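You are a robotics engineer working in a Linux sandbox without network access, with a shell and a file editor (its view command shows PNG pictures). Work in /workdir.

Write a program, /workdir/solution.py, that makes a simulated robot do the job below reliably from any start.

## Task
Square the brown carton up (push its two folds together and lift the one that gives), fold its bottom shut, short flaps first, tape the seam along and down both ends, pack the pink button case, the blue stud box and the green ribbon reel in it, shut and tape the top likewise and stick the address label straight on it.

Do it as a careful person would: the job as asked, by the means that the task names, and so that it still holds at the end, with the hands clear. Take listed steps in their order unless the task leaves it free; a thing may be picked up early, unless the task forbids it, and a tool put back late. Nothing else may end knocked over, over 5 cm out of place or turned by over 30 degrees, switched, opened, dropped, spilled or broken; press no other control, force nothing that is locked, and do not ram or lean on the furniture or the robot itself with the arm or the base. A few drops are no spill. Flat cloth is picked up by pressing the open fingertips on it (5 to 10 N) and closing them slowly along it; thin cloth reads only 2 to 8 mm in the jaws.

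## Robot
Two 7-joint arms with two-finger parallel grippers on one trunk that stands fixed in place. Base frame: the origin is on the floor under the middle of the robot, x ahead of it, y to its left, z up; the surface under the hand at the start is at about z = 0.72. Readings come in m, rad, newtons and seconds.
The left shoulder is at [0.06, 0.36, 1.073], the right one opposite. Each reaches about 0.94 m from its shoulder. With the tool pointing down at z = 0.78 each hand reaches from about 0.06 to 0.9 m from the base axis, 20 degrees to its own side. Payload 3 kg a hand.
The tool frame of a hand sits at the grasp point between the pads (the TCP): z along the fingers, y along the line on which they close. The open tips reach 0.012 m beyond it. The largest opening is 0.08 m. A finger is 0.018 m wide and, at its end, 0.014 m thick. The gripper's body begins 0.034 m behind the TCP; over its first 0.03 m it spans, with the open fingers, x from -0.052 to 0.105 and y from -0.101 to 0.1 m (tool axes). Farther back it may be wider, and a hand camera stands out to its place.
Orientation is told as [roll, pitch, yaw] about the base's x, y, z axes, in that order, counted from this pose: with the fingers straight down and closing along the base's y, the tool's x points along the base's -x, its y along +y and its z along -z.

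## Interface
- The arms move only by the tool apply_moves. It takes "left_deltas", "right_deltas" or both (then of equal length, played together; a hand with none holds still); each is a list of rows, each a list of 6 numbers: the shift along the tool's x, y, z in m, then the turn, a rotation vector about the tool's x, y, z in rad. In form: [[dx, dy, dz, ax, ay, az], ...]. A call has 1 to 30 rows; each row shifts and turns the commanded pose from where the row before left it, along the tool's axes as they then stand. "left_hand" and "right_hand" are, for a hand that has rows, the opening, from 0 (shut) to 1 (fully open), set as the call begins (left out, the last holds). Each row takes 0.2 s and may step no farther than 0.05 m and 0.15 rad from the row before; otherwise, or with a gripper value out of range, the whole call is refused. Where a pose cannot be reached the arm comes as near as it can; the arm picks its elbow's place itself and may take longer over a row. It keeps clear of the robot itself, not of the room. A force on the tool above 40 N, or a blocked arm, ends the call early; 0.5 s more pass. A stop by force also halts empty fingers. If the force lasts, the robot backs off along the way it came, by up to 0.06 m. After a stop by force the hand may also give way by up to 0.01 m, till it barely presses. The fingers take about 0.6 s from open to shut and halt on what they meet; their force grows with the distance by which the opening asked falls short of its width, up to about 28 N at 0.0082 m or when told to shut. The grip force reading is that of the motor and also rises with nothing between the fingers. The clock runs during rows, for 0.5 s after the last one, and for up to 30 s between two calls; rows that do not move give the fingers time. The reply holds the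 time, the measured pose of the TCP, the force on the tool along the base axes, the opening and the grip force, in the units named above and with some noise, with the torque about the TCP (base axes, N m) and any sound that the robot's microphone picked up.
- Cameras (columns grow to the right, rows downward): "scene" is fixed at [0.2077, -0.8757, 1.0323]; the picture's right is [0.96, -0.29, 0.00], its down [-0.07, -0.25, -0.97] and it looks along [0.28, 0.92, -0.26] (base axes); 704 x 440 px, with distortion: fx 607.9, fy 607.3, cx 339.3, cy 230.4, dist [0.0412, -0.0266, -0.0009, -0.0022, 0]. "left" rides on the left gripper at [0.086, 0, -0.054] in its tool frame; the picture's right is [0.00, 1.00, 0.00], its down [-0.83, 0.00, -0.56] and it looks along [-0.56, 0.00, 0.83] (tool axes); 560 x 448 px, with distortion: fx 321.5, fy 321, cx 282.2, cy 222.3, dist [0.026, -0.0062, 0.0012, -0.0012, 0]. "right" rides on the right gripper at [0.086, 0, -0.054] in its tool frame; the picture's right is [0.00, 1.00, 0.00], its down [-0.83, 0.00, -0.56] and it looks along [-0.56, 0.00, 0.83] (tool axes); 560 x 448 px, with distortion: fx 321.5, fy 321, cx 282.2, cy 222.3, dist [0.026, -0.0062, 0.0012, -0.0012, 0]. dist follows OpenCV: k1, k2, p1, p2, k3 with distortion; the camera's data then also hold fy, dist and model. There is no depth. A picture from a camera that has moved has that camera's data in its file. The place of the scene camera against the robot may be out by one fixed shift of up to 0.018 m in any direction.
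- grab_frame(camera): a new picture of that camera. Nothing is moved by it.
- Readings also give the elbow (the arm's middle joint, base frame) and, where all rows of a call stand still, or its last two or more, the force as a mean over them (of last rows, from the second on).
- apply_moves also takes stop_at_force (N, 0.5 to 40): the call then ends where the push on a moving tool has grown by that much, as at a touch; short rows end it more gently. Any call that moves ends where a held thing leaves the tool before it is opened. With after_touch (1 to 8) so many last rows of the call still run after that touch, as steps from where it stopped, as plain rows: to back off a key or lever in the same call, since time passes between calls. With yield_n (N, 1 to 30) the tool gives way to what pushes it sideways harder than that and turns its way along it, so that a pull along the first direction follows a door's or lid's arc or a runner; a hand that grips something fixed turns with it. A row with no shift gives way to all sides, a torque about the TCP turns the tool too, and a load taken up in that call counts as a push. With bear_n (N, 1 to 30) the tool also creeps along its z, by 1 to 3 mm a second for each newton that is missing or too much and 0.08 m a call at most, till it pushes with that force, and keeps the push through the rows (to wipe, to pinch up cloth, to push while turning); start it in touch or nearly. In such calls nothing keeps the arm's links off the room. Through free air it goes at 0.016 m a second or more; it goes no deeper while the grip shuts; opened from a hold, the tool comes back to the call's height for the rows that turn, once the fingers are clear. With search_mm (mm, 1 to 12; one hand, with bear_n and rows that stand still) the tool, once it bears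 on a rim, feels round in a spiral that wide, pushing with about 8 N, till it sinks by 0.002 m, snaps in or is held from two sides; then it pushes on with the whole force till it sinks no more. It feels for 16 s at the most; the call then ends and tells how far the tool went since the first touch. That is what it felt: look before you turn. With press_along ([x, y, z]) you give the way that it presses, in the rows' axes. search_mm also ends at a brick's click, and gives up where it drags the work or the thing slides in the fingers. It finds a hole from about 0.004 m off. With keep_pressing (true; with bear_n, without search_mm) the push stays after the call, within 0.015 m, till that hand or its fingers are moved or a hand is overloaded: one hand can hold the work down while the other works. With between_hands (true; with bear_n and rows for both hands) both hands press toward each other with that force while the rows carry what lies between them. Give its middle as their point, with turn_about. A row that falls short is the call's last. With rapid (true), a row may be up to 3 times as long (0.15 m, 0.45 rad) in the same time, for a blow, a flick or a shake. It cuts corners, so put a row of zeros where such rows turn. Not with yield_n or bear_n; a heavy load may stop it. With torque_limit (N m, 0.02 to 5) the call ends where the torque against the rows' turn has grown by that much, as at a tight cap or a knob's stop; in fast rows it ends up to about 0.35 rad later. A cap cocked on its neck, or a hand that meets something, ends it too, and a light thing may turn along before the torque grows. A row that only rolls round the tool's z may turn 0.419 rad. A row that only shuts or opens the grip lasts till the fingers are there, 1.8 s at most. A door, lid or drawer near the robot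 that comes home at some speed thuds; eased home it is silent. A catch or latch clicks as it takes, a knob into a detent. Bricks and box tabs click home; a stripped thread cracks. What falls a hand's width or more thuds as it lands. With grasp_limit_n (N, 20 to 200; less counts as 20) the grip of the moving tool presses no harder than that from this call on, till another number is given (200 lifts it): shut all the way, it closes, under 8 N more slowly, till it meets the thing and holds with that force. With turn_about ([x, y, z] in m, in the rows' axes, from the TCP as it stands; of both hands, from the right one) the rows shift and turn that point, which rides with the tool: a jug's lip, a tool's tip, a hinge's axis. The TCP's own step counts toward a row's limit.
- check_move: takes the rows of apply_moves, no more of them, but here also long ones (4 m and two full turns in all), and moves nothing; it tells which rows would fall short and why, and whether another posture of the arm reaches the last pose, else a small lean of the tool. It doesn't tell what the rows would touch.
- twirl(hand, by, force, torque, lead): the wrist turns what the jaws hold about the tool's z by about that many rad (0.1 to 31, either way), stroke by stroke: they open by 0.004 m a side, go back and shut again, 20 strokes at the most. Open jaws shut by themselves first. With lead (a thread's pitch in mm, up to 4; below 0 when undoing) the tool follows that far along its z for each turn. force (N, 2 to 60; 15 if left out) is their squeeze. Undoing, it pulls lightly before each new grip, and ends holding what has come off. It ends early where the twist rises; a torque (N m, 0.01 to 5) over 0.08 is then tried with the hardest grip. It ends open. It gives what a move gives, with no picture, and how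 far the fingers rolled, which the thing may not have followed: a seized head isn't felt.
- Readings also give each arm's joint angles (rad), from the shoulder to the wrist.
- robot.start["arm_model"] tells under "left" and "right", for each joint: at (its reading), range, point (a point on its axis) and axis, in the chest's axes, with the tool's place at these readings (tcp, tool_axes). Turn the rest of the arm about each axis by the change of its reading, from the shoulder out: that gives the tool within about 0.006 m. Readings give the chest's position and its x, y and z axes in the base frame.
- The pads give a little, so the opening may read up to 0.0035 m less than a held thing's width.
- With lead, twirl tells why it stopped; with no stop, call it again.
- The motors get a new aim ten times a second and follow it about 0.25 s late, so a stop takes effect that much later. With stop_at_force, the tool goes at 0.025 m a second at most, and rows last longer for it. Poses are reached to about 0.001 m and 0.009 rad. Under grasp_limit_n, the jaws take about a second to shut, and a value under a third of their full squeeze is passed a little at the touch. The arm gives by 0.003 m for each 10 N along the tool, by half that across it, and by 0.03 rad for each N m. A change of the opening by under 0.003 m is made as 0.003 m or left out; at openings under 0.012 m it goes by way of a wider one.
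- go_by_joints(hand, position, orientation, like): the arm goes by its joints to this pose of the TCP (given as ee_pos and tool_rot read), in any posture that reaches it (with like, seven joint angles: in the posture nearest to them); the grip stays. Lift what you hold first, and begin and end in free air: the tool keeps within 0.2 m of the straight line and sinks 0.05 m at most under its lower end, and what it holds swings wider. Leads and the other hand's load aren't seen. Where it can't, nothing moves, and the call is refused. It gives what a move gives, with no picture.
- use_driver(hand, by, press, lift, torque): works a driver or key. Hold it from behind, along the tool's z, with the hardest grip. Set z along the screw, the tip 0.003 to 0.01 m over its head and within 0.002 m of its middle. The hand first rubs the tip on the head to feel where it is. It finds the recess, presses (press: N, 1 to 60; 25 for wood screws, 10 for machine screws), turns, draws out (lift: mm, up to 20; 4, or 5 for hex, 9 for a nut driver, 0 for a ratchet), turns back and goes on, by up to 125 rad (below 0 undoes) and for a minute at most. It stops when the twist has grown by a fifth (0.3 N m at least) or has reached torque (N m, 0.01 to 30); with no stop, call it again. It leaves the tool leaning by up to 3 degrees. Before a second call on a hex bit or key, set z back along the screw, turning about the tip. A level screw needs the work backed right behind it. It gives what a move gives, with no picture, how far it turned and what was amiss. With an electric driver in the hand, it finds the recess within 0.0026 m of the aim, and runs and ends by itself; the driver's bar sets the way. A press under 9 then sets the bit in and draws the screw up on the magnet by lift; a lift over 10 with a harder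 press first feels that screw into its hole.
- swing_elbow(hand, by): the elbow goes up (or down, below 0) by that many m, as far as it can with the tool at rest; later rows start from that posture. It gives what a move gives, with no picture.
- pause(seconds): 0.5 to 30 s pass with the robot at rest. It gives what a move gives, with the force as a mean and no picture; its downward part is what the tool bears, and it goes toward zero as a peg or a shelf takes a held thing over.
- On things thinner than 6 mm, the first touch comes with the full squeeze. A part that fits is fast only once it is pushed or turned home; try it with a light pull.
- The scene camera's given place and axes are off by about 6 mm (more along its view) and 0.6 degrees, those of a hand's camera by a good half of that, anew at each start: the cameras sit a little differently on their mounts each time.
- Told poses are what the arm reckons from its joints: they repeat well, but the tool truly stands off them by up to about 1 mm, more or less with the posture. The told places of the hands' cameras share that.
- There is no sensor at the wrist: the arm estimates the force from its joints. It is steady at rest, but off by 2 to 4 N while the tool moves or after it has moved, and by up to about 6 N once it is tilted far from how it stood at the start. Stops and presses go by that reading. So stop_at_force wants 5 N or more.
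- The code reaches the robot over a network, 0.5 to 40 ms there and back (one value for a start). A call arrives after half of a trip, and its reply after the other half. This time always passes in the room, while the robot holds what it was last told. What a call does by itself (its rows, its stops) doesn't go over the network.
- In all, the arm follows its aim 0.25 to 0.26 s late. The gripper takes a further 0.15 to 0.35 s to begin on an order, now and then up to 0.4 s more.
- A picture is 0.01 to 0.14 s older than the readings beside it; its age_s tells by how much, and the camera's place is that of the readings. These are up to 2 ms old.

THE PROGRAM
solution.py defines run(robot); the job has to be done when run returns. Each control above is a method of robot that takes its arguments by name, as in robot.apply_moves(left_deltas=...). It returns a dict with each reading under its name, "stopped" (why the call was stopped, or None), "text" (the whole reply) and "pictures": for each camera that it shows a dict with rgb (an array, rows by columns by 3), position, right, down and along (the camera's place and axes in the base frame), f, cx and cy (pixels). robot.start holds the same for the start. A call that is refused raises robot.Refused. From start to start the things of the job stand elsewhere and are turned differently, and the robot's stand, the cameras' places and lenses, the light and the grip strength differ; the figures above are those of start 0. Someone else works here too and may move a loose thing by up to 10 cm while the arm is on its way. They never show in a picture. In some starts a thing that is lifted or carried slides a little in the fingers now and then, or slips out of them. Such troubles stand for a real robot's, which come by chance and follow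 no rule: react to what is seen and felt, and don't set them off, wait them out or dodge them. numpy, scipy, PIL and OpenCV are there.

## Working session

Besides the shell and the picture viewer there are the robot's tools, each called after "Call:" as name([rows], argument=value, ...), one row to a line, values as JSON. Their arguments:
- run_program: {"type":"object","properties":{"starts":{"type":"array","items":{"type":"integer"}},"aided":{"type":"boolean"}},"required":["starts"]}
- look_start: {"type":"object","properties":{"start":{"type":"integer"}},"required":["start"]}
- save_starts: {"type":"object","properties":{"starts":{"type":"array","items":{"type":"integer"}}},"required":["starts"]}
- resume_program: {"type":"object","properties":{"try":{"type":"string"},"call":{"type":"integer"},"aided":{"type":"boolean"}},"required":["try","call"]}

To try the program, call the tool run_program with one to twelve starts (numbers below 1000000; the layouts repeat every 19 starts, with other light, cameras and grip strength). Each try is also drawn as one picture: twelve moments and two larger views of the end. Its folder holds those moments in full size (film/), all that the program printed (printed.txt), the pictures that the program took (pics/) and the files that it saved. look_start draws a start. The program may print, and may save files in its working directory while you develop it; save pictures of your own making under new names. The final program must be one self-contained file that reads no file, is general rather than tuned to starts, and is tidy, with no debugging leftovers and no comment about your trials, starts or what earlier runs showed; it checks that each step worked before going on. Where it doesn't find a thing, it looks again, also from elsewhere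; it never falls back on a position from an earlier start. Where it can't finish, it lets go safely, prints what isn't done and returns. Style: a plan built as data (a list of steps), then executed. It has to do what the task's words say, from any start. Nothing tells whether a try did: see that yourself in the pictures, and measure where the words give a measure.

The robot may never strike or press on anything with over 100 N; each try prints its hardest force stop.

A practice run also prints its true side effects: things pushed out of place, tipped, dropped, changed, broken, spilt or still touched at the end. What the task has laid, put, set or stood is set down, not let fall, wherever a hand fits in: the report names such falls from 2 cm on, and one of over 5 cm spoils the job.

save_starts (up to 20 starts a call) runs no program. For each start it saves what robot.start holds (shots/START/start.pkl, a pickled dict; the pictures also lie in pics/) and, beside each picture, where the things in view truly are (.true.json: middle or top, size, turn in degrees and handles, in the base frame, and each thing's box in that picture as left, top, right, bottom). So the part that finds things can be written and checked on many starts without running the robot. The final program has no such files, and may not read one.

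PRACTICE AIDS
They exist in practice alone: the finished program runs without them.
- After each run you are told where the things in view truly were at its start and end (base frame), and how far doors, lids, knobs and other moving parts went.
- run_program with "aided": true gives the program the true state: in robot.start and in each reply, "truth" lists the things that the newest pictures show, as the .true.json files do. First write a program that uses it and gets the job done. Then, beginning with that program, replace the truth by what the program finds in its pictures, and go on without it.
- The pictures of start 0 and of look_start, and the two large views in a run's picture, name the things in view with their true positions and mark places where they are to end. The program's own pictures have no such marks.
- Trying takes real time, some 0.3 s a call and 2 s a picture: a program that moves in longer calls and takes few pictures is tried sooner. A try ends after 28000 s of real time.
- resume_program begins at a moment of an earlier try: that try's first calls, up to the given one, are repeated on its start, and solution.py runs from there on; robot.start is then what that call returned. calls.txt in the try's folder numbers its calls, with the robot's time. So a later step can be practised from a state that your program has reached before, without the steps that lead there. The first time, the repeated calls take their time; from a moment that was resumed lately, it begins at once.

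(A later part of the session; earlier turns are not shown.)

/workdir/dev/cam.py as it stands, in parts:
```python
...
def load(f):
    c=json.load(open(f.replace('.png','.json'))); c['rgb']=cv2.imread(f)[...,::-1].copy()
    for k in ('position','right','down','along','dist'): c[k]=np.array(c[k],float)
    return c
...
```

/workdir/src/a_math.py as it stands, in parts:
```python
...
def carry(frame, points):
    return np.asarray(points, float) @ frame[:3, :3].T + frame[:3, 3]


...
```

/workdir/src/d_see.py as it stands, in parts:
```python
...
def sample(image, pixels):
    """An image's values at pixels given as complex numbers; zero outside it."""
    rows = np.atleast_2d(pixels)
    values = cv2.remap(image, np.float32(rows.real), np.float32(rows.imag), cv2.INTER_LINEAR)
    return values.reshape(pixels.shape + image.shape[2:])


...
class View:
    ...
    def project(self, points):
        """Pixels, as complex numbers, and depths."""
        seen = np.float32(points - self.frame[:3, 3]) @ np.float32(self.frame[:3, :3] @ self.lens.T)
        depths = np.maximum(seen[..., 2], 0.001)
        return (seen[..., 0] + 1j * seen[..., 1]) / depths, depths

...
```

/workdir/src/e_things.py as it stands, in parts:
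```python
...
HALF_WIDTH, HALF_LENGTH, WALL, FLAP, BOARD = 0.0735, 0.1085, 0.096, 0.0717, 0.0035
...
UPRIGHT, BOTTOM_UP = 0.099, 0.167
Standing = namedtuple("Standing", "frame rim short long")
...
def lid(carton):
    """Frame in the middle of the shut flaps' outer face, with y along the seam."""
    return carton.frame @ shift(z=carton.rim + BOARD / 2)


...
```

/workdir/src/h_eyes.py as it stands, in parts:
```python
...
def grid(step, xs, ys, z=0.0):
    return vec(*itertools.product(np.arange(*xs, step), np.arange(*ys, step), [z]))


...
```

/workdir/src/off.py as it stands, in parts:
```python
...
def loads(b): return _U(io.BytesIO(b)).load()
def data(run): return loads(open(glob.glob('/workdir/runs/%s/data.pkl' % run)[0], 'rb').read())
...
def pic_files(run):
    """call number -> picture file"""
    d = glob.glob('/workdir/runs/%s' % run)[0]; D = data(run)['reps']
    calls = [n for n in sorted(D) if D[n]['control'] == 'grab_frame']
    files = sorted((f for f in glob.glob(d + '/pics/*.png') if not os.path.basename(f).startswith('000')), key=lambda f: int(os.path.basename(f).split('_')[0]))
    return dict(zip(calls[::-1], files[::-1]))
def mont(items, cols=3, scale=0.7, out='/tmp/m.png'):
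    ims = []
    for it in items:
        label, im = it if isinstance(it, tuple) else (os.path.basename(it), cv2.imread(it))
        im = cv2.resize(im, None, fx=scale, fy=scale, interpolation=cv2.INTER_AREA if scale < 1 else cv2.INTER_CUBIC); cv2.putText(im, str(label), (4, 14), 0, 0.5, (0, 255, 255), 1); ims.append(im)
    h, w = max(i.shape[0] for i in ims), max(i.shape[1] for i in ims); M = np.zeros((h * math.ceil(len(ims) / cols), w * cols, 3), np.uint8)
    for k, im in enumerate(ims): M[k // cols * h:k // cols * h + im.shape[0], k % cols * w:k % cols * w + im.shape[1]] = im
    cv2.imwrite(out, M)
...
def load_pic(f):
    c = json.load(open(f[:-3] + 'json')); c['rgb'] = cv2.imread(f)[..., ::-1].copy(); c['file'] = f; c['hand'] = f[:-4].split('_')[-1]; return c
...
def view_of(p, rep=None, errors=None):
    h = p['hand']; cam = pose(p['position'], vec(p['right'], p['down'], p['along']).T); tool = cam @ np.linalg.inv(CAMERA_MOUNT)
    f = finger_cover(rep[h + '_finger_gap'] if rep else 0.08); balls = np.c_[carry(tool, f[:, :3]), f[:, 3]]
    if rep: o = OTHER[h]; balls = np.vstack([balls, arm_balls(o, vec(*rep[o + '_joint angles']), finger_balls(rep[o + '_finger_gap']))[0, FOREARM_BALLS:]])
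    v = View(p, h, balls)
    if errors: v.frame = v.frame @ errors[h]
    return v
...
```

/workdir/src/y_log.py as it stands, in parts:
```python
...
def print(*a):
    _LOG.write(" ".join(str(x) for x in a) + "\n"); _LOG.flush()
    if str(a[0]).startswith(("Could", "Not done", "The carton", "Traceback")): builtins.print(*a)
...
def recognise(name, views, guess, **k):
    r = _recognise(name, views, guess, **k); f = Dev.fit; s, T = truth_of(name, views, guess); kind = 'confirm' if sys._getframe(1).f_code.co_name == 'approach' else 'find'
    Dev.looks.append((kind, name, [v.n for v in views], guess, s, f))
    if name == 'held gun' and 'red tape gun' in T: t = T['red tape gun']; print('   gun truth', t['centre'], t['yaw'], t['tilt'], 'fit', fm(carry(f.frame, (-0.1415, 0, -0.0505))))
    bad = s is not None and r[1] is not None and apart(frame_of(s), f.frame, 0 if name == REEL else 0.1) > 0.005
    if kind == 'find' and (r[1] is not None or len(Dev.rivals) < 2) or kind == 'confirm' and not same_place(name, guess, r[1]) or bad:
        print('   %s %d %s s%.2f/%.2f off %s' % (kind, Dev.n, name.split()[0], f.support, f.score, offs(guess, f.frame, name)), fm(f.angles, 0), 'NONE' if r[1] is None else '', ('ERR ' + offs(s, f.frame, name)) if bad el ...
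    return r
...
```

Call:
run_program(starts=[19,39,21,41,43,45], aided=true)

```text
start 19: the program ran to its end; ended at 1050 s after 552 calls; force stops 0; side effects: none; picture: runs/094_start19/film.png
truly, at the start (base frame, m): pink button case middle [0.303, 0.1, 0.735], turned 17.0 degrees; brown carton inside top [0.385, -0.12, 0.793], turned -90.0 degrees; blue stud box middle [0.452, 0.155, 0.736], turned -157.0 degrees; green ribbon reel middle [0.607, -0.04, 0.734], turned -70.0 degrees; address label middle [0.557, 0.095, 0.795], turned -90.0 degrees; label feeder middle [0.583, 0.095, 0.757], turned -90.0 degrees; leaflet middle [0.743, -0.21, 0.853], turned -90.0 degrees; red tape gun middle [0.461, -0.476, 0.749], turned 10.0 degrees; brown carton back top flap middle [0.511, -0.26, 0.731], turned to 0.0 degrees (shut 90.0, open 0.0); brown carton back wall middle [0.427, -0.26, 0.731], turned to 178.0 degrees (shut 90.0, open 0.0); red thread cone middle [0.582, -0.618, 0.774], turned -90.0 degrees; brown carton front top flap middle [0.511, -0.12, 0.722], turned to 0.0 degrees (shut 90.0, open 0.0); brown carton back bottom flap middle [0.343, -0.26, 0.731], turned to 0.0 degrees (shut 90.0, open 0.0); brown carton left top flap middle [0.507, -0.085, 0.728], turned to 0.0 degrees (shut 90.0, open 0.0); brown carton left wall middle [0.427, -0.085, 0.728], turned to 2.0 degrees (shut 90.0, open 0.0); rubber pad middle [0.412, -0.622, 0.724], turned -90.0 degrees
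truly, at the end (base frame, m): brown carton middle [0.345, -0.182, 0.839], turned -111.0 degrees; pink button case middle [0.303, 0.1, 0.735], turned 17.0 degrees; brown carton inside top [0.412, -0.207, 0.881], turned -111.0 degrees; blue stud box middle [0.452, 0.155, 0.736], turned -157.0 degrees; green ribbon reel middle [0.592, -0.072, 0.734], turned -78.0 degrees; address label middle [0.557, 0.095, 0.795], turned -90.0 degrees; brown carton right bottom flap middle [0.387, -0.276, 0.879], turned to 96.8 degrees (shut 90.0, open 0.0); brown carton back bottom flap middle [0.444, -0.224, 0.887], turned to 90.5 degrees (shut 90.0, open 0.0); brown carton right wall middle [0.374, -0.309, 0.839], turned to 87.9 degrees (shut 90.0, open 0.0); brown carton front bottom flap middle [0.378, -0.194, 0.887], turned to 90.5 degrees (shut 90.0, open 0.0); brown carton back wall middle [0.478, -0.237, 0.839], turned to 92.1 degrees (shut 90.0, open 0.0); brown carton left bottom flap middle [0.435, -0.142, 0.879], turned to 97.3 degrees (shut 90.0, open 0.0); red tape gun middle [0.461, -0.476, 0.749], turned 11.0 degrees; brown carton right top flap middle [0.374, -0.309, 0.759], turned to -0.0 degrees (shut 90.0, open 0.0); brown carton back top flap middle [0.477, -0.236, 0.755], turned to 1.2 degrees (shut 90.0, open 0.0); brown carton left wall middle [0.449, -0.109, 0.839], turned to 87.9 degrees (shut 90.0, open 0.0)
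truly, parts that move: brown carton back top flap turns from 90 (shut) to 0 (open) degrees: 0 at the start, 0 to 2.1 on the way, 1.2 at the end; brown carton back wall turns from 90 (shut) to 0 (open) degrees: 178 at the start, 45.3 to 178 on the way, 92.1 at the end; brown carton front top flap turns from 90 (shut) to 0 (open) degrees: 0 at the start, 0 to 2.5 on the way, 0.3 at the end; brown carton back bottom flap turns from 90 (shut) to 0 (open) degrees: 0 at the start, 0 to 90.7 on the way, 90.5 at the end; brown carton left top flap turns from 90 (shut) to 0 (open) degrees: 0 at the start, 0 to 0 on the way, -0 at the end; brown carton left wall turns from 90 (shut) to 0 (open) degrees: 2 at the start, 2 to 134.7 on the way, 87.9 at the end; brown carton left bottom flap turns from 90 (shut) to 0 (open) degrees: 0 at the start, 0 to 162.2 on the way, 97.3 at the end; brown carton front bottom flap turns from 90 (shut) to 0 (open) degrees: 0 at the start, 0 to 90.7 on the way, 90.5 at the end
Could not check the bottom tape: the tape doesn't run along the seam and down both ends
Could not check the bottom tape: the tape doesn't run along the seam and down both ends
Could not check the bottom tape: the tape doesn't run along the seam and down both ends
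Could not check the bottom tape: the tape doesn't run along the seam and down both ends
Not done: check the bottom tape; set the carton straight; lay it on its side; stand it upright; spread the long top flaps; pack the pink button case; pack the blue stud box; pack the green ribbon reel; fold the short top flaps in; fold the long top flaps down; take the tape gun; tape the top; put the tape gun back; check the top tape; peel the label off; lay the label on the carton; press the label down

start 39: the program ran to its end; ended at 1259 s after 628 calls; force stops 0; side effects: none; picture: runs/094_start39/film.png
truly, at the start (base frame, m): brown carton middle [0.431, -0.106, 0.722], turned -76.0 degrees; pink button case middle [0.371, 0.165, 0.735], turned 65.0 degrees; brown carton inside top [0.39, -0.116, 0.793], turned -76.0 degrees; blue stud box middle [0.483, 0.107, 0.736], turned 115.0 degrees; green ribbon reel middle [0.608, -0.098, 0.734], turned -102.0 degrees; address label middle [0.631, 0.156, 0.795], turned -110.0 degrees; brown carton back wall middle [0.465, -0.242, 0.731], turned to 178.0 degrees (shut 90.0, open 0.0); brown carton back top flap middle [0.546, -0.221, 0.731], turned to 0.0 degrees (shut 90.0, open 0.0); label feeder middle [0.656, 0.147, 0.757], turned -110.0 degrees; brown carton back bottom flap middle [0.384, -0.262, 0.731], turned to 0.0 degrees (shut 90.0, open 0.0); brown carton front top flap middle [0.512, -0.086, 0.722], turned to 0.0 degrees (shut 90.0, open 0.0); brown carton left wall middle [0.422, -0.072, 0.728], turned to 2.0 degrees (shut 90.0, open 0.0); brown carton left top flap middle [0.5, -0.053, 0.728], turned to 0.0 degrees (shut 90.0, open 0.0); brown carton front bottom flap middle [0.35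, -0.126, 0.722], turned to 0.0 degrees (shut 90.0, open 0.0); brown carton left bottom flap middle [0.345, -0.091, 0.728], turned to 0.0 degrees (shut 90.0, open 0.0); red tape gun middle [0.504, -0.43, 0.749], turned 3.0 degrees
truly, at the end (base frame, m): brown carton middle [0.49, -0.168, 0.77], turned -109.0 degrees; address label middle [0.398, -0.133, 0.82], turned 160.0 degrees; brown carton right top flap middle [0.398, -0.212, 0.814], turned to 89.9 degrees (shut 90.0, open 0.0); red tape gun middle [0.505, -0.43, 0.749], turned 3.0 degrees; brown carton right wall middle [0.386, -0.246, 0.77], turned to 89.3 degrees (shut 90.0, open 0.0); brown carton front top flap middle [0.456, -0.156, 0.818], turned to 90.3 degrees (shut 90.0, open 0.0); blue thread cone middle [0.552, -0.61, 0.774], turned -90.0 degrees; rubber pad middle [0.462, -0.572, 0.724], turned -90.0 degrees; brown carton back top flap middle [0.387, -0.134, 0.818], turned to 90.2 degrees (shut 90.0, open 0.0)
truly, parts that move: brown carton back wall turns from 90 (shut) to 0 (open) degrees: 178 at the start, 45.2 to 178 on the way, 90.7 at the end; brown carton back top flap turns from 90 (shut) to 0 (open) degrees: 0 at the start, -102.6 to 90.3 on the way, 90.2 at the end; brown carton back bottom flap turns from 90 (shut) to 0 (open) degrees: 0 at the start, 0 to 90.7 on the way, 90 at the end; brown carton front top flap turns from 90 (shut) to 0 (open) degrees: 0 at the start, -101.9 to 90.3 on the way, 90.3 at the end; brown carton left wall turns from 90 (shut) to 0 (open) degrees: 2 at the start, 2 to 134.8 on the way, 89.3 at the end; brown carton left top flap turns from 90 (shut) to 0 (open) degrees: 0 at the start, 0 to 142 on the way, 89.9 at the end; brown carton front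 bottom flap turns from 90 (shut) to 0 (open) degrees: 0 at the start, 0 to 90.7 on the way, 90 at the end; brown carton left bottom flap turns from 90 (shut) to 0 (open) degrees: 0 at the start, 0 to 161.3 on the way, 89.7 at the end
Could not take the tape gun: stopped in row 10 (right hand): the held thing left the tool; the commanded pose is now the measured one
The carton is packed, taped and labelled.

start 21: the program ran to its end; ended at 1402 s after 659 calls; force stops 0; side effects: none; picture: runs/094_start21/film.png
truly, at the start (base frame, m): brown carton middle [0.419, -0.117, 0.722], turned -93.0 degrees; pink button case middle [0.354, 0.129, 0.735], turned -8.0 degrees; brown carton inside top [0.377, -0.115, 0.793], turned -93.0 degrees; blue stud box middle [0.46, 0.068, 0.736], turned -85.0 degrees; green ribbon reel middle [0.58, -0.077, 0.734], turned 78.0 degrees; address label middle [0.551, 0.104, 0.795], turned -94.0 degrees; label feeder middle [0.577, 0.102, 0.757], turned -94.0 degrees; brown carton back top flap middle [0.496, -0.261, 0.731], turned to 0.0 degrees (shut 90.0, open 0.0); leaflet middle [0.73, -0.221, 0.853], turned -90.0 degrees; brown carton back wall middle [0.412, -0.257, 0.731], turned to 178.0 degrees (shut 90.0, open 0.0); brown carton front top flap middle [0.503, -0.121, 0.722], turned to 0.0 degrees (shut 90.0, open 0.0); brown carton left top flap middle [0.501, -0.086, 0.728], turned to 0.0 degrees (shut 90.0, open 0.0); brown carton left wall middle [0.421, -0.082, 0.728], turned to 2.0 degrees (shut 90.0, open 0.0); red tape gun middle [0.437, -0.456, 0.749], turned 14.0 degrees; brown carton back bottom flap middle [0.328, -0.252, 0.731], turned to 0.0 degrees (shut 90.0, open 0.0); brown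 carton left bottom flap middle [0.341, -0.078, 0.728], turned to 0.0 degrees (shut 90.0, open 0.0)
truly, at the end (base frame, m): brown carton middle [0.359, -0.134, 0.839], turned -115.0 degrees; pink button case middle [0.354, 0.129, 0.735], turned -8.0 degrees; brown carton inside top [0.424, -0.165, 0.881], turned -115.0 degrees; blue stud box middle [0.454, 0.122, 0.736], turned -68.0 degrees; green ribbon reel middle [0.58, -0.077, 0.734], turned 78.0 degrees; address label middle [0.551, 0.104, 0.795], turned -94.0 degrees; brown carton right bottom flap middle [0.393, -0.231, 0.879], turned to 96.9 degrees (shut 90.0, open 0.0); brown carton right wall middle [0.378, -0.263, 0.839], turned to 88.9 degrees (shut 90.0, open 0.0); brown carton back bottom flap middle [0.456, -0.183, 0.887], turned to 90.6 degrees (shut 90.0, open 0.0); brown carton front bottom flap middle [0.391, -0.149, 0.887], turned to 90.7 degrees (shut 90.0, open 0.0); brown carton back wall middle [0.488, -0.198, 0.839], turned to 91.1 degrees (shut 90.0, open 0.0); red tape gun middle [0.438, -0.457, 0.749], turned 14.0 degrees; brown carton right top flap middle [0.378, -0.262, 0.759], turned to -0.0 degrees (shut 90.0, open 0.0); brown carton left bottom flap middle [0.454, -0.101, 0.879], turned to 97.5 degrees (shut 90.0, open 0.0); blue thread cone middle [0.502, -0.66, 0.774], turned -90.0 degrees
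truly, parts that move: brown carton back top flap turns from 90 (shut) to 0 (open) degrees: 0 at the start, 0 to 2.4 on the way, 1.4 at the end; brown carton back wall turns from 90 (shut) to 0 (open) degrees: 178 at the start, 45.2 to 178 on the way, 91.1 at the end; brown carton front top flap turns from 90 (shut) to 0 (open) degrees: 0 at the start, -0.4 to 3.2 on the way, 0.3 at the end; brown carton left top flap turns from 90 (shut) to 0 (open) degrees: 0 at the start, 0 to 0 on the way, 0 at the end; brown carton left wall turns from 90 (shut) to 0 (open) degrees: 2 at the start, 2 to 134.8 on the way, 88.9 at the end; brown carton back bottom flap turns from 90 (shut) to 0 (open) degrees: 0 at the start, 0 to 90.7 on the way, 90.6 at the end; brown carton left bottom flap turns from 90 (shut) to 0 (open) degrees: 0 at the start, 0 to 161.6 on the way, 97.5 at the end; brown carton front bottom flap turns from 90 (shut) to 0 (open) degrees: 0 at the start, 0 to 90.9 on the way, 90.7 at the end
Could not check the bottom tape: the tape doesn't run along the seam and down both ends
Could not check the bottom tape: the tape doesn't run along the seam and down both ends
Could not check the bottom tape: the tape doesn't run along the seam and down both ends
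Could not check the bottom tape: the tape doesn't run along the seam and down both ends
Not done: check the bottom tape; set the carton straight; lay it on its side; stand it upright; spread the long top flaps; pack the pink button case; pack the blue stud box; pack the green ribbon reel; fold the short top flaps in; fold the long top flaps down; take the tape gun; tape the top; put the tape gun back; check the top tape; peel the label off; lay the label on the carton; press the label down

start 41: the program ran to its end; ended at 1047 s after 542 calls; force stops 0; side effects: none; picture: runs/094_start41/film.png
truly, at the start (base frame, m): brown carton middle [0.4, -0.169, 0.722], turned -107.0 degrees; pink button case middle [0.341, 0.03, 0.735], turned -7.0 degrees; brown carton inside top [0.36, -0.157, 0.793], turned -107.0 degrees; blue stud box middle [0.443, 0.041, 0.736], turned -101.0 degrees; green ribbon reel middle [0.598, -0.111, 0.734], turned -60.0 degrees; address label middle [0.62, 0.042, 0.795], turned -71.0 degrees; leaflet middle [0.743, -0.26, 0.853], turned -90.0 degrees; brown carton back top flap middle [0.439, -0.328, 0.731], turned to 0.0 degrees (shut 90.0, open 0.0); brown carton right top flap middle [0.425, -0.36, 0.724], turned to -0.0 degrees (shut 90.0, open 0.0); brown carton front top flap middle [0.48, -0.194, 0.722], turned to 0.0 degrees (shut 90.0, open 0.0); label feeder middle [0.644, 0.05, 0.757], turned -71.0 degrees; red tape gun middle [0.456, -0.52, 0.749], turned 8.0 degrees; brown carton left top flap middle [0.487, -0.159, 0.728], turned to 0.0 degrees (shut 90.0, open 0.0); brown carton back wall middle [0.359, -0.303, 0.731], turned to 178.0 degrees (shut 90.0, open 0.0); brown carton right wall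 middle [0.348, -0.337, 0.724], turned to 2.0 degrees (shut 90.0, open 0.0); brown carton left wall middle [0.41, -0.136, 0.728], turned to 2.0 degrees (shut 90.0, open 0.0)
truly, at the end (base frame, m): brown carton middle [0.334, -0.215, 0.839], turned -105.0 degrees; pink button case middle [0.341, 0.03, 0.735], turned -7.0 degrees; brown carton inside top [0.404, -0.234, 0.881], turned -105.0 degrees; blue stud box middle [0.443, 0.041, 0.736], turned -101.0 degrees; green ribbon reel middle [0.568, -0.037, 0.734], turned -60.0 degrees; address label middle [0.62, 0.042, 0.795], turned -71.0 degrees; brown carton right bottom flap middle [0.385, -0.305, 0.879], turned to 97.5 degrees (shut 90.0, open 0.0); brown carton back bottom flap middle [0.438, -0.246, 0.887], turned to 90.5 degrees (shut 90.0, open 0.0); brown carton right wall middle [0.376, -0.339, 0.839], turned to 88.7 degrees (shut 90.0, open 0.0); brown carton front bottom flap middle [0.369, -0.225, 0.887], turned to 90.5 degrees (shut 90.0, open 0.0); brown carton back wall middle [0.472, -0.255, 0.839], turned to 91.3 degrees (shut 90.0, open 0.0); brown carton left bottom flap middle [0.421, -0.166, 0.88], turned to 95.0 degrees (shut 90.0, open 0.0); brown carton right top flap middle [0.375, -0.339, 0.759], turned to -0.0 degrees (shut 90.0, open 0.0); red tape gun middle [0.457, -0.521, 0.749], turned 8.0 degrees; brown carton left wall middle [0.431, -0.132, 0.839], turned to 88.7 degrees (shut 90.0, open 0.0); brown carton back top flap middle [0.472, -0.255, 0.755], turned to 1.0 degrees (shut 90.0, open 0.0)
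truly, parts that move: brown carton back top flap turns from 90 (shut) to 0 (open) degrees: 0 at the start, 0 to 1.5 on the way, 1 at the end; brown carton right top flap turns from 90 (shut) to 0 (open) degrees: -0 at the start, -0 to -0 on the way, -0 at the end; brown carton front top flap turns from 90 (shut) to 0 (open) degrees: 0 at the start, 0 to 1.6 on the way, 0.3 at the end; brown carton left top flap turns from 90 (shut) to 0 (open) degrees: 0 at the start, 0 to 0 on the way, -0 at the end; brown carton back wall turns from 90 (shut) to 0 (open) degrees: 178 at the start, 46.2 to 178 on the way, 91.3 at the end; brown carton right wall turns from 90 (shut) to 0 (open) degrees: 2 at the start, 2 to 133.8 on the way, 88.7 at the end; brown carton left wall turns from 90 (shut) to 0 (open) degrees: 2 at the start, 2 to 133.8 on the way, 88.7 at the end; brown carton back bottom flap turns from 90 (shut) to 0 (open) degrees: 0 at the start, 0 to 90.7 on the way, 90.5 at the end
Could not check the bottom tape: the tape doesn't run along the seam and down both ends
Could not check the bottom tape: the tape doesn't run along the seam and down both ends
Could not check the bottom tape: the tape doesn't run along the seam and down both ends
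Could not check the bottom tape: the tape doesn't run along the seam and down both ends
Not done: check the bottom tape; set the carton straight; lay it on its side; stand it upright; spread the long top flaps; pack the pink button case; pack the blue stud box; pack the green ribbon reel; fold the short top flaps in; fold the long top flaps down; take the tape gun; tape the top; put the tape gun back; check the top tape; peel the label off; lay the label on the carton; press the label down

start 43: the program ran to its end; ended at 861 s after 353 calls; force stops 0; side effects: none; picture: runs/094_start43/film.png
truly, at the start (base frame, m): brown carton middle [0.341, -0.205, 0.722], turned -83.0 degrees; pink button case middle [0.384, -0.016, 0.735], turned -114.0 degrees; brown carton inside top [0.299, -0.209, 0.793], turned -83.0 degrees; blue stud box middle [0.486, -0.025, 0.736], turned -95.0 degrees; green ribbon reel middle [0.556, -0.167, 0.734], turned 62.0 degrees; address label middle [0.599, 0.022, 0.795], turned -93.0 degrees; label feeder middle [0.625, 0.021, 0.757], turned -93.0 degrees; brown carton back top flap middle [0.44, -0.334, 0.731], turned to 0.0 degrees (shut 90.0, open 0.0); brown carton back wall middle [0.357, -0.344, 0.731], turned to 178.0 degrees (shut 90.0, open 0.0); red tape gun middle [0.454, -0.579, 0.749], turned 10.0 degrees; leaflet middle [0.743, -0.31, 0.853], turned -90.0 degrees; brown carton front top flap middle [0.424, -0.195, 0.722], turned to 0.0 degrees (shut 90.0, open 0.0); brown carton back bottom flap middle [0.273, -0.353, 0.731], turned to 0.0 degrees (shut 90.0, open 0.0); brown carton left top flap middle [0.416, -0.161, 0.728], turned to 0.0 degrees (shut 90.0, open 0.0); brown carton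 left wall middle [0.337, -0.17, 0.728], turned to 2.0 degrees (shut 90.0, open 0.0); brown carton front bottom flap middle [0.257, -0.214, 0.722], turned to 0.0 degrees (shut 90.0, open 0.0)
truly, at the end (base frame, m): brown carton middle [0.334, -0.251, 0.839], turned -106.0 degrees; brown carton inside top [0.402, -0.271, 0.881], turned -106.0 degrees; blue stud box middle [0.539, 0.027, 0.736], turned -98.0 degrees; address label middle [0.599, 0.022, 0.795], turned -93.0 degrees; brown carton back bottom flap middle [0.444, -0.285, 0.909], turned to 53.1 degrees (shut 90.0, open 0.0); brown carton right bottom flap middle [0.383, -0.341, 0.878], turned to 98.2 degrees (shut 90.0, open 0.0); brown carton front bottom flap middle [0.361, -0.259, 0.909], turned to 53.0 degrees (shut 90.0, open 0.0); brown carton right wall middle [0.373, -0.374, 0.839], turned to 89.3 degrees (shut 90.0, open 0.0); brown carton back wall middle [0.471, -0.292, 0.839], turned to 90.7 degrees (shut 90.0, open 0.0); brown carton left bottom flap middle [0.422, -0.203, 0.879], turned to 96.4 degrees (shut 90.0, open 0.0); brown carton right top flap middle [0.372, -0.374, 0.759], turned to -0.0 degrees (shut 90.0, open 0.0); brown carton left wall middle [0.432, -0.169, 0.839], turned to 89.3 degrees (shut 90.0, open 0.0); red tape gun middle [0.455, -0.584, 0.749], turned 8.0 degrees; brown carton front top flap middle [0.334, -0.251, 0.755], turned to 1.0 degrees (shut 90.0, open 0.0)
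truly, parts that move: brown carton back top flap turns from 90 (shut) to 0 (open) degrees: 0 at the start, 0 to 1.2 on the way, 1.2 at the end; brown carton back wall turns from 90 (shut) to 0 (open) degrees: 178 at the start, 45 to 178 on the way, 90.7 at the end; brown carton front top flap turns from 90 (shut) to 0 (open) degrees: 0 at the start, 0 to 1 on the way, 1 at the end; brown carton back bottom flap turns from 90 (shut) to 0 (open) degrees: 0 at the start, 0 to 90.8 on the way, 53.1 at the end; brown carton left top flap turns from 90 (shut) to 0 (open) degrees: 0 at the start, 0 to 0 on the way, -0 at the end; brown carton left wall turns from 90 (shut) to 0 (open) degrees: 2 at the start, 2 to 135 on the way, 89.3 at the end; brown carton front bottom flap turns from 90 (shut) to 0 (open) degrees: 0 at the start, 0 to 90.7 on the way, 53 at the end; brown carton left bottom flap turns from 90 (shut) to 0 (open) degrees: 0 at the start, 0 to 160.4 on the way, 96.4 at the end
Could not move the goods out of the way: there is no room for the hands
Could not tape the bottom: the arms find no way to their places
Could not tape the bottom: the arms find no way to their places
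Could not tape the bottom: the arms find no way to their places
Could not tape the bottom: the arms find no way to their places
Not done: tape the bottom; put the tape gun back; check the bottom tape; set the carton straight; lay it on its side; stand it upright; spread the long top flaps; pack the pink button case; pack the blue stud box; pack the green ribbon reel; fold the short top flaps in; fold the long top flaps down; take the tape gun; tape the top; put the tape gun back; check the top tape; peel the label off; lay the label on the carton; press the label down

start 45: the program ran to its end; ended at 1269 s after 632 calls; force stops 0; side effects: none; picture: runs/094_start45/film.png
truly, at the start (base frame, m): brown carton middle [0.516, -0.107, 0.722], turned -86.0 degrees; pink button case middle [0.417, 0.127, 0.735], turned 147.0 degrees; brown carton inside top [0.474, -0.109, 0.793], turned -86.0 degrees; blue stud box middle [0.518, 0.065, 0.736], turned 108.0 degrees; green ribbon reel middle [0.697, -0.033, 0.734], turned -74.0 degrees; address label middle [0.669, 0.108, 0.795], turned -86.0 degrees; brown carton back wall middle [0.525, -0.246, 0.731], turned to 178.0 degrees (shut 90.0, open 0.0); brown carton back top flap middle [0.609, -0.241, 0.731], turned to 0.0 degrees (shut 90.0, open 0.0); brown carton back bottom flap middle [0.441, -0.252, 0.731], turned to 0.0 degrees (shut 90.0, open 0.0); label feeder middle [0.695, 0.11, 0.757], turned -86.0 degrees; red tape gun middle [0.549, -0.463, 0.749], turned 8.0 degrees; brown carton front top flap middle [0.6, -0.102, 0.722], turned to 0.0 degrees (shut 90.0, open 0.0); brown carton left wall middle [0.514, -0.072, 0.728], turned to 2.0 degrees (shut 90.0, open 0.0);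 brown carton front bottom flap middle [0.433, -0.112, 0.722], turned to 0.0 degrees (shut 90.0, open 0.0); brown carton left top flap middle [0.594, -0.067, 0.728], turned to 0.0 degrees (shut 90.0, open 0.0); brown carton left bottom flap middle [0.435, -0.077, 0.728], turned to 0.0 degrees (shut 90.0, open 0.0)
truly, at the end (base frame, m): brown carton middle [0.406, -0.146, 0.839], turned -111.0 degrees; pink button case middle [0.417, 0.127, 0.735], turned 147.0 degrees; brown carton inside top [0.473, -0.172, 0.881], turned -111.0 degrees; blue stud box middle [0.544, 0.124, 0.736], turned 129.0 degrees; green ribbon reel middle [0.698, -0.063, 0.734], turned -74.0 degrees; address label middle [0.669, 0.108, 0.795], turned -86.0 degrees; brown carton right bottom flap middle [0.447, -0.241, 0.879], turned to 97.1 degrees (shut 90.0, open 0.0); brown carton right wall middle [0.433, -0.273, 0.839], turned to 88.3 degrees (shut 90.0, open 0.0); brown carton back bottom flap middle [0.505, -0.189, 0.887], turned to 90.6 degrees (shut 90.0, open 0.0); brown carton front bottom flap middle [0.439, -0.159, 0.887], turned to 90.6 degrees (shut 90.0, open 0.0); brown carton back wall middle [0.538, -0.202, 0.839], turned to 91.7 degrees (shut 90.0, open 0.0); brown carton right top flap middle [0.433, -0.273, 0.759], turned to -0.0 degrees (shut 90.0, open 0.0); red tape gun middle [0.55, -0.465, 0.749], turned 9.0 degrees; brown carton left bottom flap middle [0.497, -0.107, 0.878], turned to 97.9 degrees (shut 90.0, open 0.0)
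truly, parts that move: brown carton back wall turns from 90 (shut) to 0 (open) degrees: 178 at the start, 46.1 to 178 on the way, 91.7 at the end; brown carton back top flap turns from 90 (shut) to 0 (open) degrees: 0 at the start, -0.1 to 2 on the way, 1.3 at the end; brown carton back bottom flap turns from 90 (shut) to 0 (open) degrees: 0 at the start, 0 to 90.7 on the way, 90.6 at the end; brown carton front top flap turns from 90 (shut) to 0 (open) degrees: 0 at the start, -0.1 to 3 on the way, 0.2 at the end; brown carton left wall turns from 90 (shut) to 0 (open) degrees: 2 at the start, 2 to 133.9 on the way, 88.3 at the end; brown carton front bottom flap turns from 90 (shut) to 0 (open) degrees: 0 at the start, 0 to 90.7 on the way, 90.6 at the end; brown carton left top flap turns from 90 (shut) to 0 (open) degrees: 0 at the start, 0 to 0 on the way, -0 at the end; brown carton left bottom flap turns from 90 (shut) to 0 (open) degrees: 0 at the start, 0 to 163.1 on the way, 97.9 at the end
Could not check the bottom tape: the tape doesn't run along the seam and down both ends
Could not tape the bottom: a pose was out of reach
Could not let go: a pose was out of reach
Could not take the tape gun: there is no room for the hands
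Could not check the bottom tape: the tape doesn't run along the seam and down both ends
Could not check the bottom tape: the tape doesn't run along the seam and down both ends
Could not check the bottom tape: the tape doesn't run along the seam and down both ends
Not done: check the bottom tape; set the carton straight; lay it on its side; stand it upright; spread the long top flaps; pack the pink button case; pack the blue stud box; pack the green ribbon reel; fold the short top flaps in; fold the long top flaps down; take the tape gun; tape the top; put the tape gun back; check the top tape; peel the label off; lay the label on the carton; press the label down
```

```bash
cd /workdir; cat > src/sum.sh <<'E'
# sum.sh [run] : short logs
cd /workdir/runs; n=${1:-$(ls | tail -1 | cut -c1-3)}
for d in ${n}_start${2:-*}; do echo "--- $d"; python3 - $d/log.txt <<'P'
import sys,re
head=None
for l in open(sys.argv[1]):
    l=l.rstrip()
    if l.startswith('== ') and not l.startswith('== end'): head=l.split('(')[0].strip()+' '+l.split(') ')[-1][:22]; continue
    if 'leaflet' in l or re.match(r'\s+\(\d+ ',l) or 'gun truth' in l or "['snap']" in l: continue
    m=re.match(r'\s+find \d+ (\w+) s([\d.]+)/\S+ off (\S+) (\S+) ?(\S*)',l)
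    if m:
        big=max(abs(float(m[3])),abs(float(m[4])))>(30 if m[1] in('squared','stuck') else 12)
        weak=float(m[2])<0.19 and m[1] in ('flat','carton','squared','lying')
        if weak or (not big and 'ERR' not in l and 'NONE' not in l): continue
    if l.strip().startswith('tape') and min(map(float,l.split()[2:]))>0.9: continue
    if l.strip().startswith('inside') and 'None' not in l: continue
    if l.strip().startswith('places'): l=l.split('clutter')[0]
    if l.strip().startswith('room') and int(l.split()[-1])>=8: continue
    print((head+' |' if head else '   ')+l[:130].replace('   ',' ')); head=None
P
done
E
bash src/sum.sh
```

```text
--- 094_start19
== 0 @0 t=0 look the table over | discover pink button case 0.303 0.100 err 0 0 -2.4
    places 0.375 -0.097 3 | 0.412 -0.207 -21 | 0.452 -0.207 0 
== 1 @36 t=41 move the goods out of  | confirm 41 green s0.40/0.04 off -26 -53
    find 46 green s0.50/0.07 off -25 -52
== 10 @240 t=490 check the bottom tape | tape 252 1.00 0.00 0.00
   Could not check the bottom tape: the tape doesn't run along the seam and down both ends
== 9 @313 t=629 put the tape gun back | REFUSED 313 go_by_joints: it found no way there; nothing moved right -1.90 1.48 2.43 2.16 -0.52 1.09 0.23
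== 10 @338 t=672 check the bottom tape | tape 349 1.00 0.00 0.00
   Could not check the bottom tape: the tape doesn't run along the seam and down both ends
== 7 @349 t=685 take the tape gun | confirm 364 tape s0.39/0.14 off -3 -1 0.3 ERR -4 -4 -0.6
== 10 @437 t=850 check the bottom tape | tape 448 1.00 0.00 0.00
   Could not check the bottom tape: the tape doesn't run along the seam and down both ends
== 10 @536 t=1029 check the bottom tape | tape 547 1.00 0.00 0.75
   Could not check the bottom tape: the tape doesn't run along the seam and down both ends
   Not done: check the bottom tape; set the carton straight; lay it on its side; stand it upright; spread the long top flaps; pack th
   == end @551 t=1050 (2056s) cpu 151 {'go_by_joints': 816, 'apply_moves': 809, 'grab_frame': 100, 'pause': 68}
--- 094_start21
== 0 @0 t=0 look the table over | places 0.355 -0.078 3 | 0.424 -0.163 -26 | 0.464 -0.163 0 
== 10 @324 t=678 check the bottom tape | tape 335 1.00 0.00 0.00
   Could not check the bottom tape: the tape doesn't run along the seam and down both ends
== 10 @447 t=910 check the bottom tape | tape 457 1.00 1.00 0.00
   Could not check the bottom tape: the tape doesn't run along the seam and down both ends
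== 8 @476 t=980 tape the bottom | REFUSED 479 go_by_joints: it found no way there; nothing moved right -2.06 0.64 1.14 2.39 2.06 2.46 0.02
    REFUSED 480 go_by_joints: it found no way there; nothing moved right -2.07 -0.12 1.63 1.87 1.74 2.48 0.43
== 9 @521 t=1092 put the tape gun back | REFUSED 522 go_by_joints: it found no way there; nothing moved right -2.61 1.48 2.13 1.95 -0.39 1.14 0.12
== 10 @548 t=1142 check the bottom tape | tape 558 1.00 1.00 0.00
   Could not check the bottom tape: the tape doesn't run along the seam and down both ends
== 10 @644 t=1357 check the bottom tape | tape 654 1.00 1.00 0.00
   Could not check the bottom tape: the tape doesn't run along the seam and down both ends
   Not done: check the bottom tape; set the carton straight; lay it on its side; stand it upright; spread the long top flaps; pack th
   == end @656 t=1402 (2560s) cpu 332 {'go_by_joints': 976, 'apply_moves': 949, 'grab_frame': 118, 'pause': 65}
--- 094_start39
== 0 @0 t=0 look the table over | places 0.420 -0.053 3 | 0.420 -0.138 -19 | 0.460 -0.138 0 
== 7 @171 t=348 take the tape gun | STOP 184 stopped in row 10 (right hand): the held thing left the tool; the commanded pose is now the measured one
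    heard 184 ['thud']
   Could not take the tape gun: stopped in row 10 (right hand): the held thing left the tool; the commanded pose is now the measured 
== 7 @184 t=373 take the tape gun | find 193 tape s0.45/0.28 off -40 -67 -8.3
== 11 @283 t=560 set the carton straigh | confirm 292 carton s0.15/0.05 off -4 0 0.0 85 85 90 90 89  ERR -4 0 0.6
    find 304 carton s0.20/0.69 off -13 0 1.2 59 82 90 90 89
== 13 @324 t=638 stand it upright | confirm 334 lying s0.21/0.28 off 50 -105 -15.7 98  ERR 49 -106 -16.0
== 15 @376 t=744 pack the pink button c | confirm 381 pink s0.08/-0.02 off -23 20 -8.2 ERR 30 23 -11.8
    find 387 pink s0.17/0.11 off -51 -4 5.0
    confirm 392 pink s0.09/-0.02 off 13 10 -98.4 ERR 13 11 -97.0
== 17 @441 t=868 pack the green ribbon  | REFUSED 450 go_by_joints: it found no way there; nothing moved left -1.21 -0.65 1.80 1.88 1.19 1.29 1.61
== 19 @481 t=959 fold the long top flap | confirm 489 carton s0.38/0.49 off 0 -0 -1.9 -58 -58 85 84 88  ERR -1 0 -2.6
== 27 @624 t=1251 take the hands away |The carton is packed, taped and labelled.
   == end @627 t=1258 (2179s) cpu 195 {'go_by_joints': 798, 'apply_moves': 842, 'grab_frame': 117, 'pause': 123}
--- 094_start41
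== 0 @0 t=0 look the table over | places 0.355 -0.149 3 | 0.400 -0.234 -16 | 0.440 -0.234 0 
== 10 @237 t=485 check the bottom tape | tape 247 1.00 0.00 0.00
   Could not check the bottom tape: the tape doesn't run along the seam and down both ends
== 10 @330 t=657 check the bottom tape | tape 340 1.00 0.00 0.00
   Could not check the bottom tape: the tape doesn't run along the seam and down both ends
== 10 @429 t=843 check the bottom tape | tape 439 1.00 0.00 0.00
   Could not check the bottom tape: the tape doesn't run along the seam and down both ends
== 10 @529 t=1030 check the bottom tape | tape 539 1.00 0.00 0.00
   Could not check the bottom tape: the tape doesn't run along the seam and down both ends
   Not done: check the bottom tape; set the carton straight; lay it on its side; stand it upright; spread the long top flaps; pack th
   == end @542 t=1047 (2043s) cpu 151 {'go_by_joints': 815, 'apply_moves': 808, 'grab_frame': 92, 'pause': 78}
--- 094_start43
== 0 @0 t=0 look the table over | places 0.341 -0.205 6 | 0.400 -0.272 -16 | 0.440 -0.272 0 
== 1 @38 t=44 move the goods out of  | confirm 42 blue s0.27/0.04 off -57 48 -2.5
    find 47 blue s0.37/0.13 off -56 49 -1.8
    room 47 -8
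   Could not move the goods out of the way: there is no room for the hands
== 6 @163 t=362 fold the long bottom f | confirm 174 carton s0.41/0.39 off -0 1 3.0 1 2 96 97 90  ERR -0 0 3.1
== 8 @200 t=450 tape the bottom |Could not tape the bottom: the arms find no way to their places
    REFUSED 212 go_by_joints: it found no way there; nothing moved right 0.94 0.22 -1.60 2.11 1.23 1.09 -2.45
== 8 @244 t=568 tape the bottom |Could not tape the bottom: the arms find no way to their places
== 8 @287 t=681 tape the bottom |Could not tape the bottom: the arms find no way to their places
== 8 @329 t=787 tape the bottom |Could not tape the bottom: the arms find no way to their places
   Not done: tape the bottom; put the tape gun back; check the bottom tape; set the carton straight; lay it on its side; stand it upr
   == end @352 t=861 (1778s) cpu 402 {'go_by_joints': 594, 'apply_moves': 532, 'grab_frame': 67, 'pause': 71}
--- 094_start45
== 0 @0 t=0 look the table over | places 0.470 -0.088 3 | 0.470 -0.173 -22 | 0.510 -0.173 0 
== 4 @112 t=216 stand it bottom up | confirm 120 squared s0.29/0.47 off -6 1 0.2 88  ERR -5 -0 0.4
== 10 @242 t=511 check the bottom tape | tape 253 1.00 1.00 0.00
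   Could not check the bottom tape: the tape doesn't run along the seam and down both ends
== 8 @272 t=555 tape the bottom | REFUSED 290 go_by_joints: it found no way there; nothing moved left -1.10 -0.90 1.93 1.75 0.40 0.77 0.99
    TEXT 291 ['left hand out of reach, approached as far as the arm can: row 9 (row 9: the arm would meet the other arm; short by 0
   Could not tape the bottom: a pose was out of reach
    TEXT 292 ['right hand out of reach, approached as far as the arm can: row 9 (row 9: the arm would meet the other arm; short by 
   Could not let go: a pose was out of reach
== 7 @292 t=597 take the tape gun | room 300 -1000
   Could not take the tape gun: there is no room for the hands
== 7 @310 t=632 take the tape gun | find 321 tape s0.45/0.28 off -1 -2 -0.4 ERR -1 -3 -0.9
== 10 @406 t=830 check the bottom tape | tape 418 1.00 1.00 0.00
   Could not check the bottom tape: the tape doesn't run along the seam and down both ends
== 10 @513 t=1047 check the bottom tape | tape 525 1.00 1.00 0.00
   Could not check the bottom tape: the tape doesn't run along the seam and down both ends
== 10 @616 t=1247 check the bottom tape | tape 628 1.00 1.00 0.00
   Could not check the bottom tape: the tape doesn't run along the seam and down both ends
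   Not done: check the bottom tape; set the carton straight; lay it on its side; stand it upright; spread the long top flaps; pack th
   == end @631 t=1268 (2339s) cpu 187 {'go_by_joints': 1051, 'apply_moves': 836, 'grab_frame': 94, 'pause': 69}
```

```bash
cd /workdir; cat > /tmp/g.py <<'E'
exec(open('/workdir/src/off.py').read())
ims=[]
for run,ns in (('094_start19',(251,252)),('094_start41',(246,247)),('094_start45',(252,253)),('094_start21',(334,335))):
    D=data(run); st=pickle.load(open('/workdir/runs/%s/states.pkl'%run,'rb')); err=loads(st[max(st)][1])['eyes']['errors']; P=pic_files(run)
    c=[l for l in D['looks'] if l[1]=='carton' and l[2][-1]<ns[0]][-1]; c=Standing(c[5].frame,BOTTOM_UP,90,90)
    for n in ns:
        v=view_of(load_pic(P[n]),D['reps'][n],err); im=np.ascontiguousarray(v.rgb[...,::-1])
        parts = [grid(0.005, (-0.01, 0.011), (-0.095, 0.096))]+[grid(0.005, (-0.01, 0.011), (-0.025, -0.009))[:, (0, 2, 1)] + (0, end * HALF_LENGTH, 0) for end in (1, -1)]
        end=1 if v.hand=='left' else -1; k=1 if end==1 else 2
        def rb(pts):
            t=sample(v.tones,v.project(carry(lid(c),pts))[0]).mean(0); return '%.2f %.2f L%.1f'%(t[0]-t[1],t[2]-t[1],t[1])
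        print(run,n,'lid tape',rb(parts[0]),'| lid card',rb(parts[0]+(0.045,0,0)),'| wall tape',rb(parts[k]),'| wall card',rb(parts[k]+(0.045,0,0)),rb(parts[k]-(0.045,0,0)))
        for q in v.project(carry(lid(c),parts[k]))[0]: cv2.circle(im,(int(q.real),int(q.imag)),0,(255,255,0),-1)
        ims.append(('%s %d'%(run,n),im[:330,100:460]))
mont(ims,4,1.1)
E
python3 /tmp/g.py
```

```text
094_start19 251 lid tape 0.35 -0.60 L4.5 | lid card 0.16 -0.28 L4.6 | wall tape 0.19 -0.34 L4.1 | wall card 0.19 -0.34 L4.2 0.19 -0.32 L4.2
094_start19 252 lid tape 0.36 -0.71 L4.5 | lid card 0.17 -0.35 L4.6 | wall tape 0.23 -0.34 L4.8 | wall card 0.23 -0.34 L4.7 0.23 -0.35 L4.8
094_start41 246 lid tape 0.32 -0.65 L4.4 | lid card 0.11 -0.27 L4.4 | wall tape 0.16 -0.34 L4.1 | wall card 0.15 -0.34 L4.2 0.18 -0.33 L4.2
094_start41 247 lid tape 0.34 -0.63 L4.4 | lid card 0.14 -0.30 L4.5 | wall tape 0.22 -0.35 L4.4 | wall card 0.17 -0.32 L4.3 0.29 -0.42 L4.9
094_start45 252 lid tape 0.30 -0.49 L4.4 | lid card 0.13 -0.28 L4.5 | wall tape 0.35 -0.81 L4.0 | wall card 0.16 -0.33 L4.1 0.16 -0.32 L4.1
094_start45 253 lid tape 0.32 -0.67 L4.3 | lid card 0.13 -0.27 L4.4 | wall tape 0.19 -0.22 L4.8 | wall card 0.19 -0.22 L4.8 0.18 -0.23 L4.8
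094_start21 334 lid tape 0.28 -0.53 L4.4 | lid card 0.10 -0.26 L4.4 | wall tape 0.14 -0.30 L4.0 | wall card 0.13 -0.30 L4.1 0.14 -0.29 L4.0
094_start21 335 lid tape 0.29 -0.62 L4.3 | lid card 0.11 -0.27 L4.4 | wall tape 0.14 -0.21 L4.6 | wall card 0.14 -0.20 L4.6 0.14 -0.21 L4.7
```

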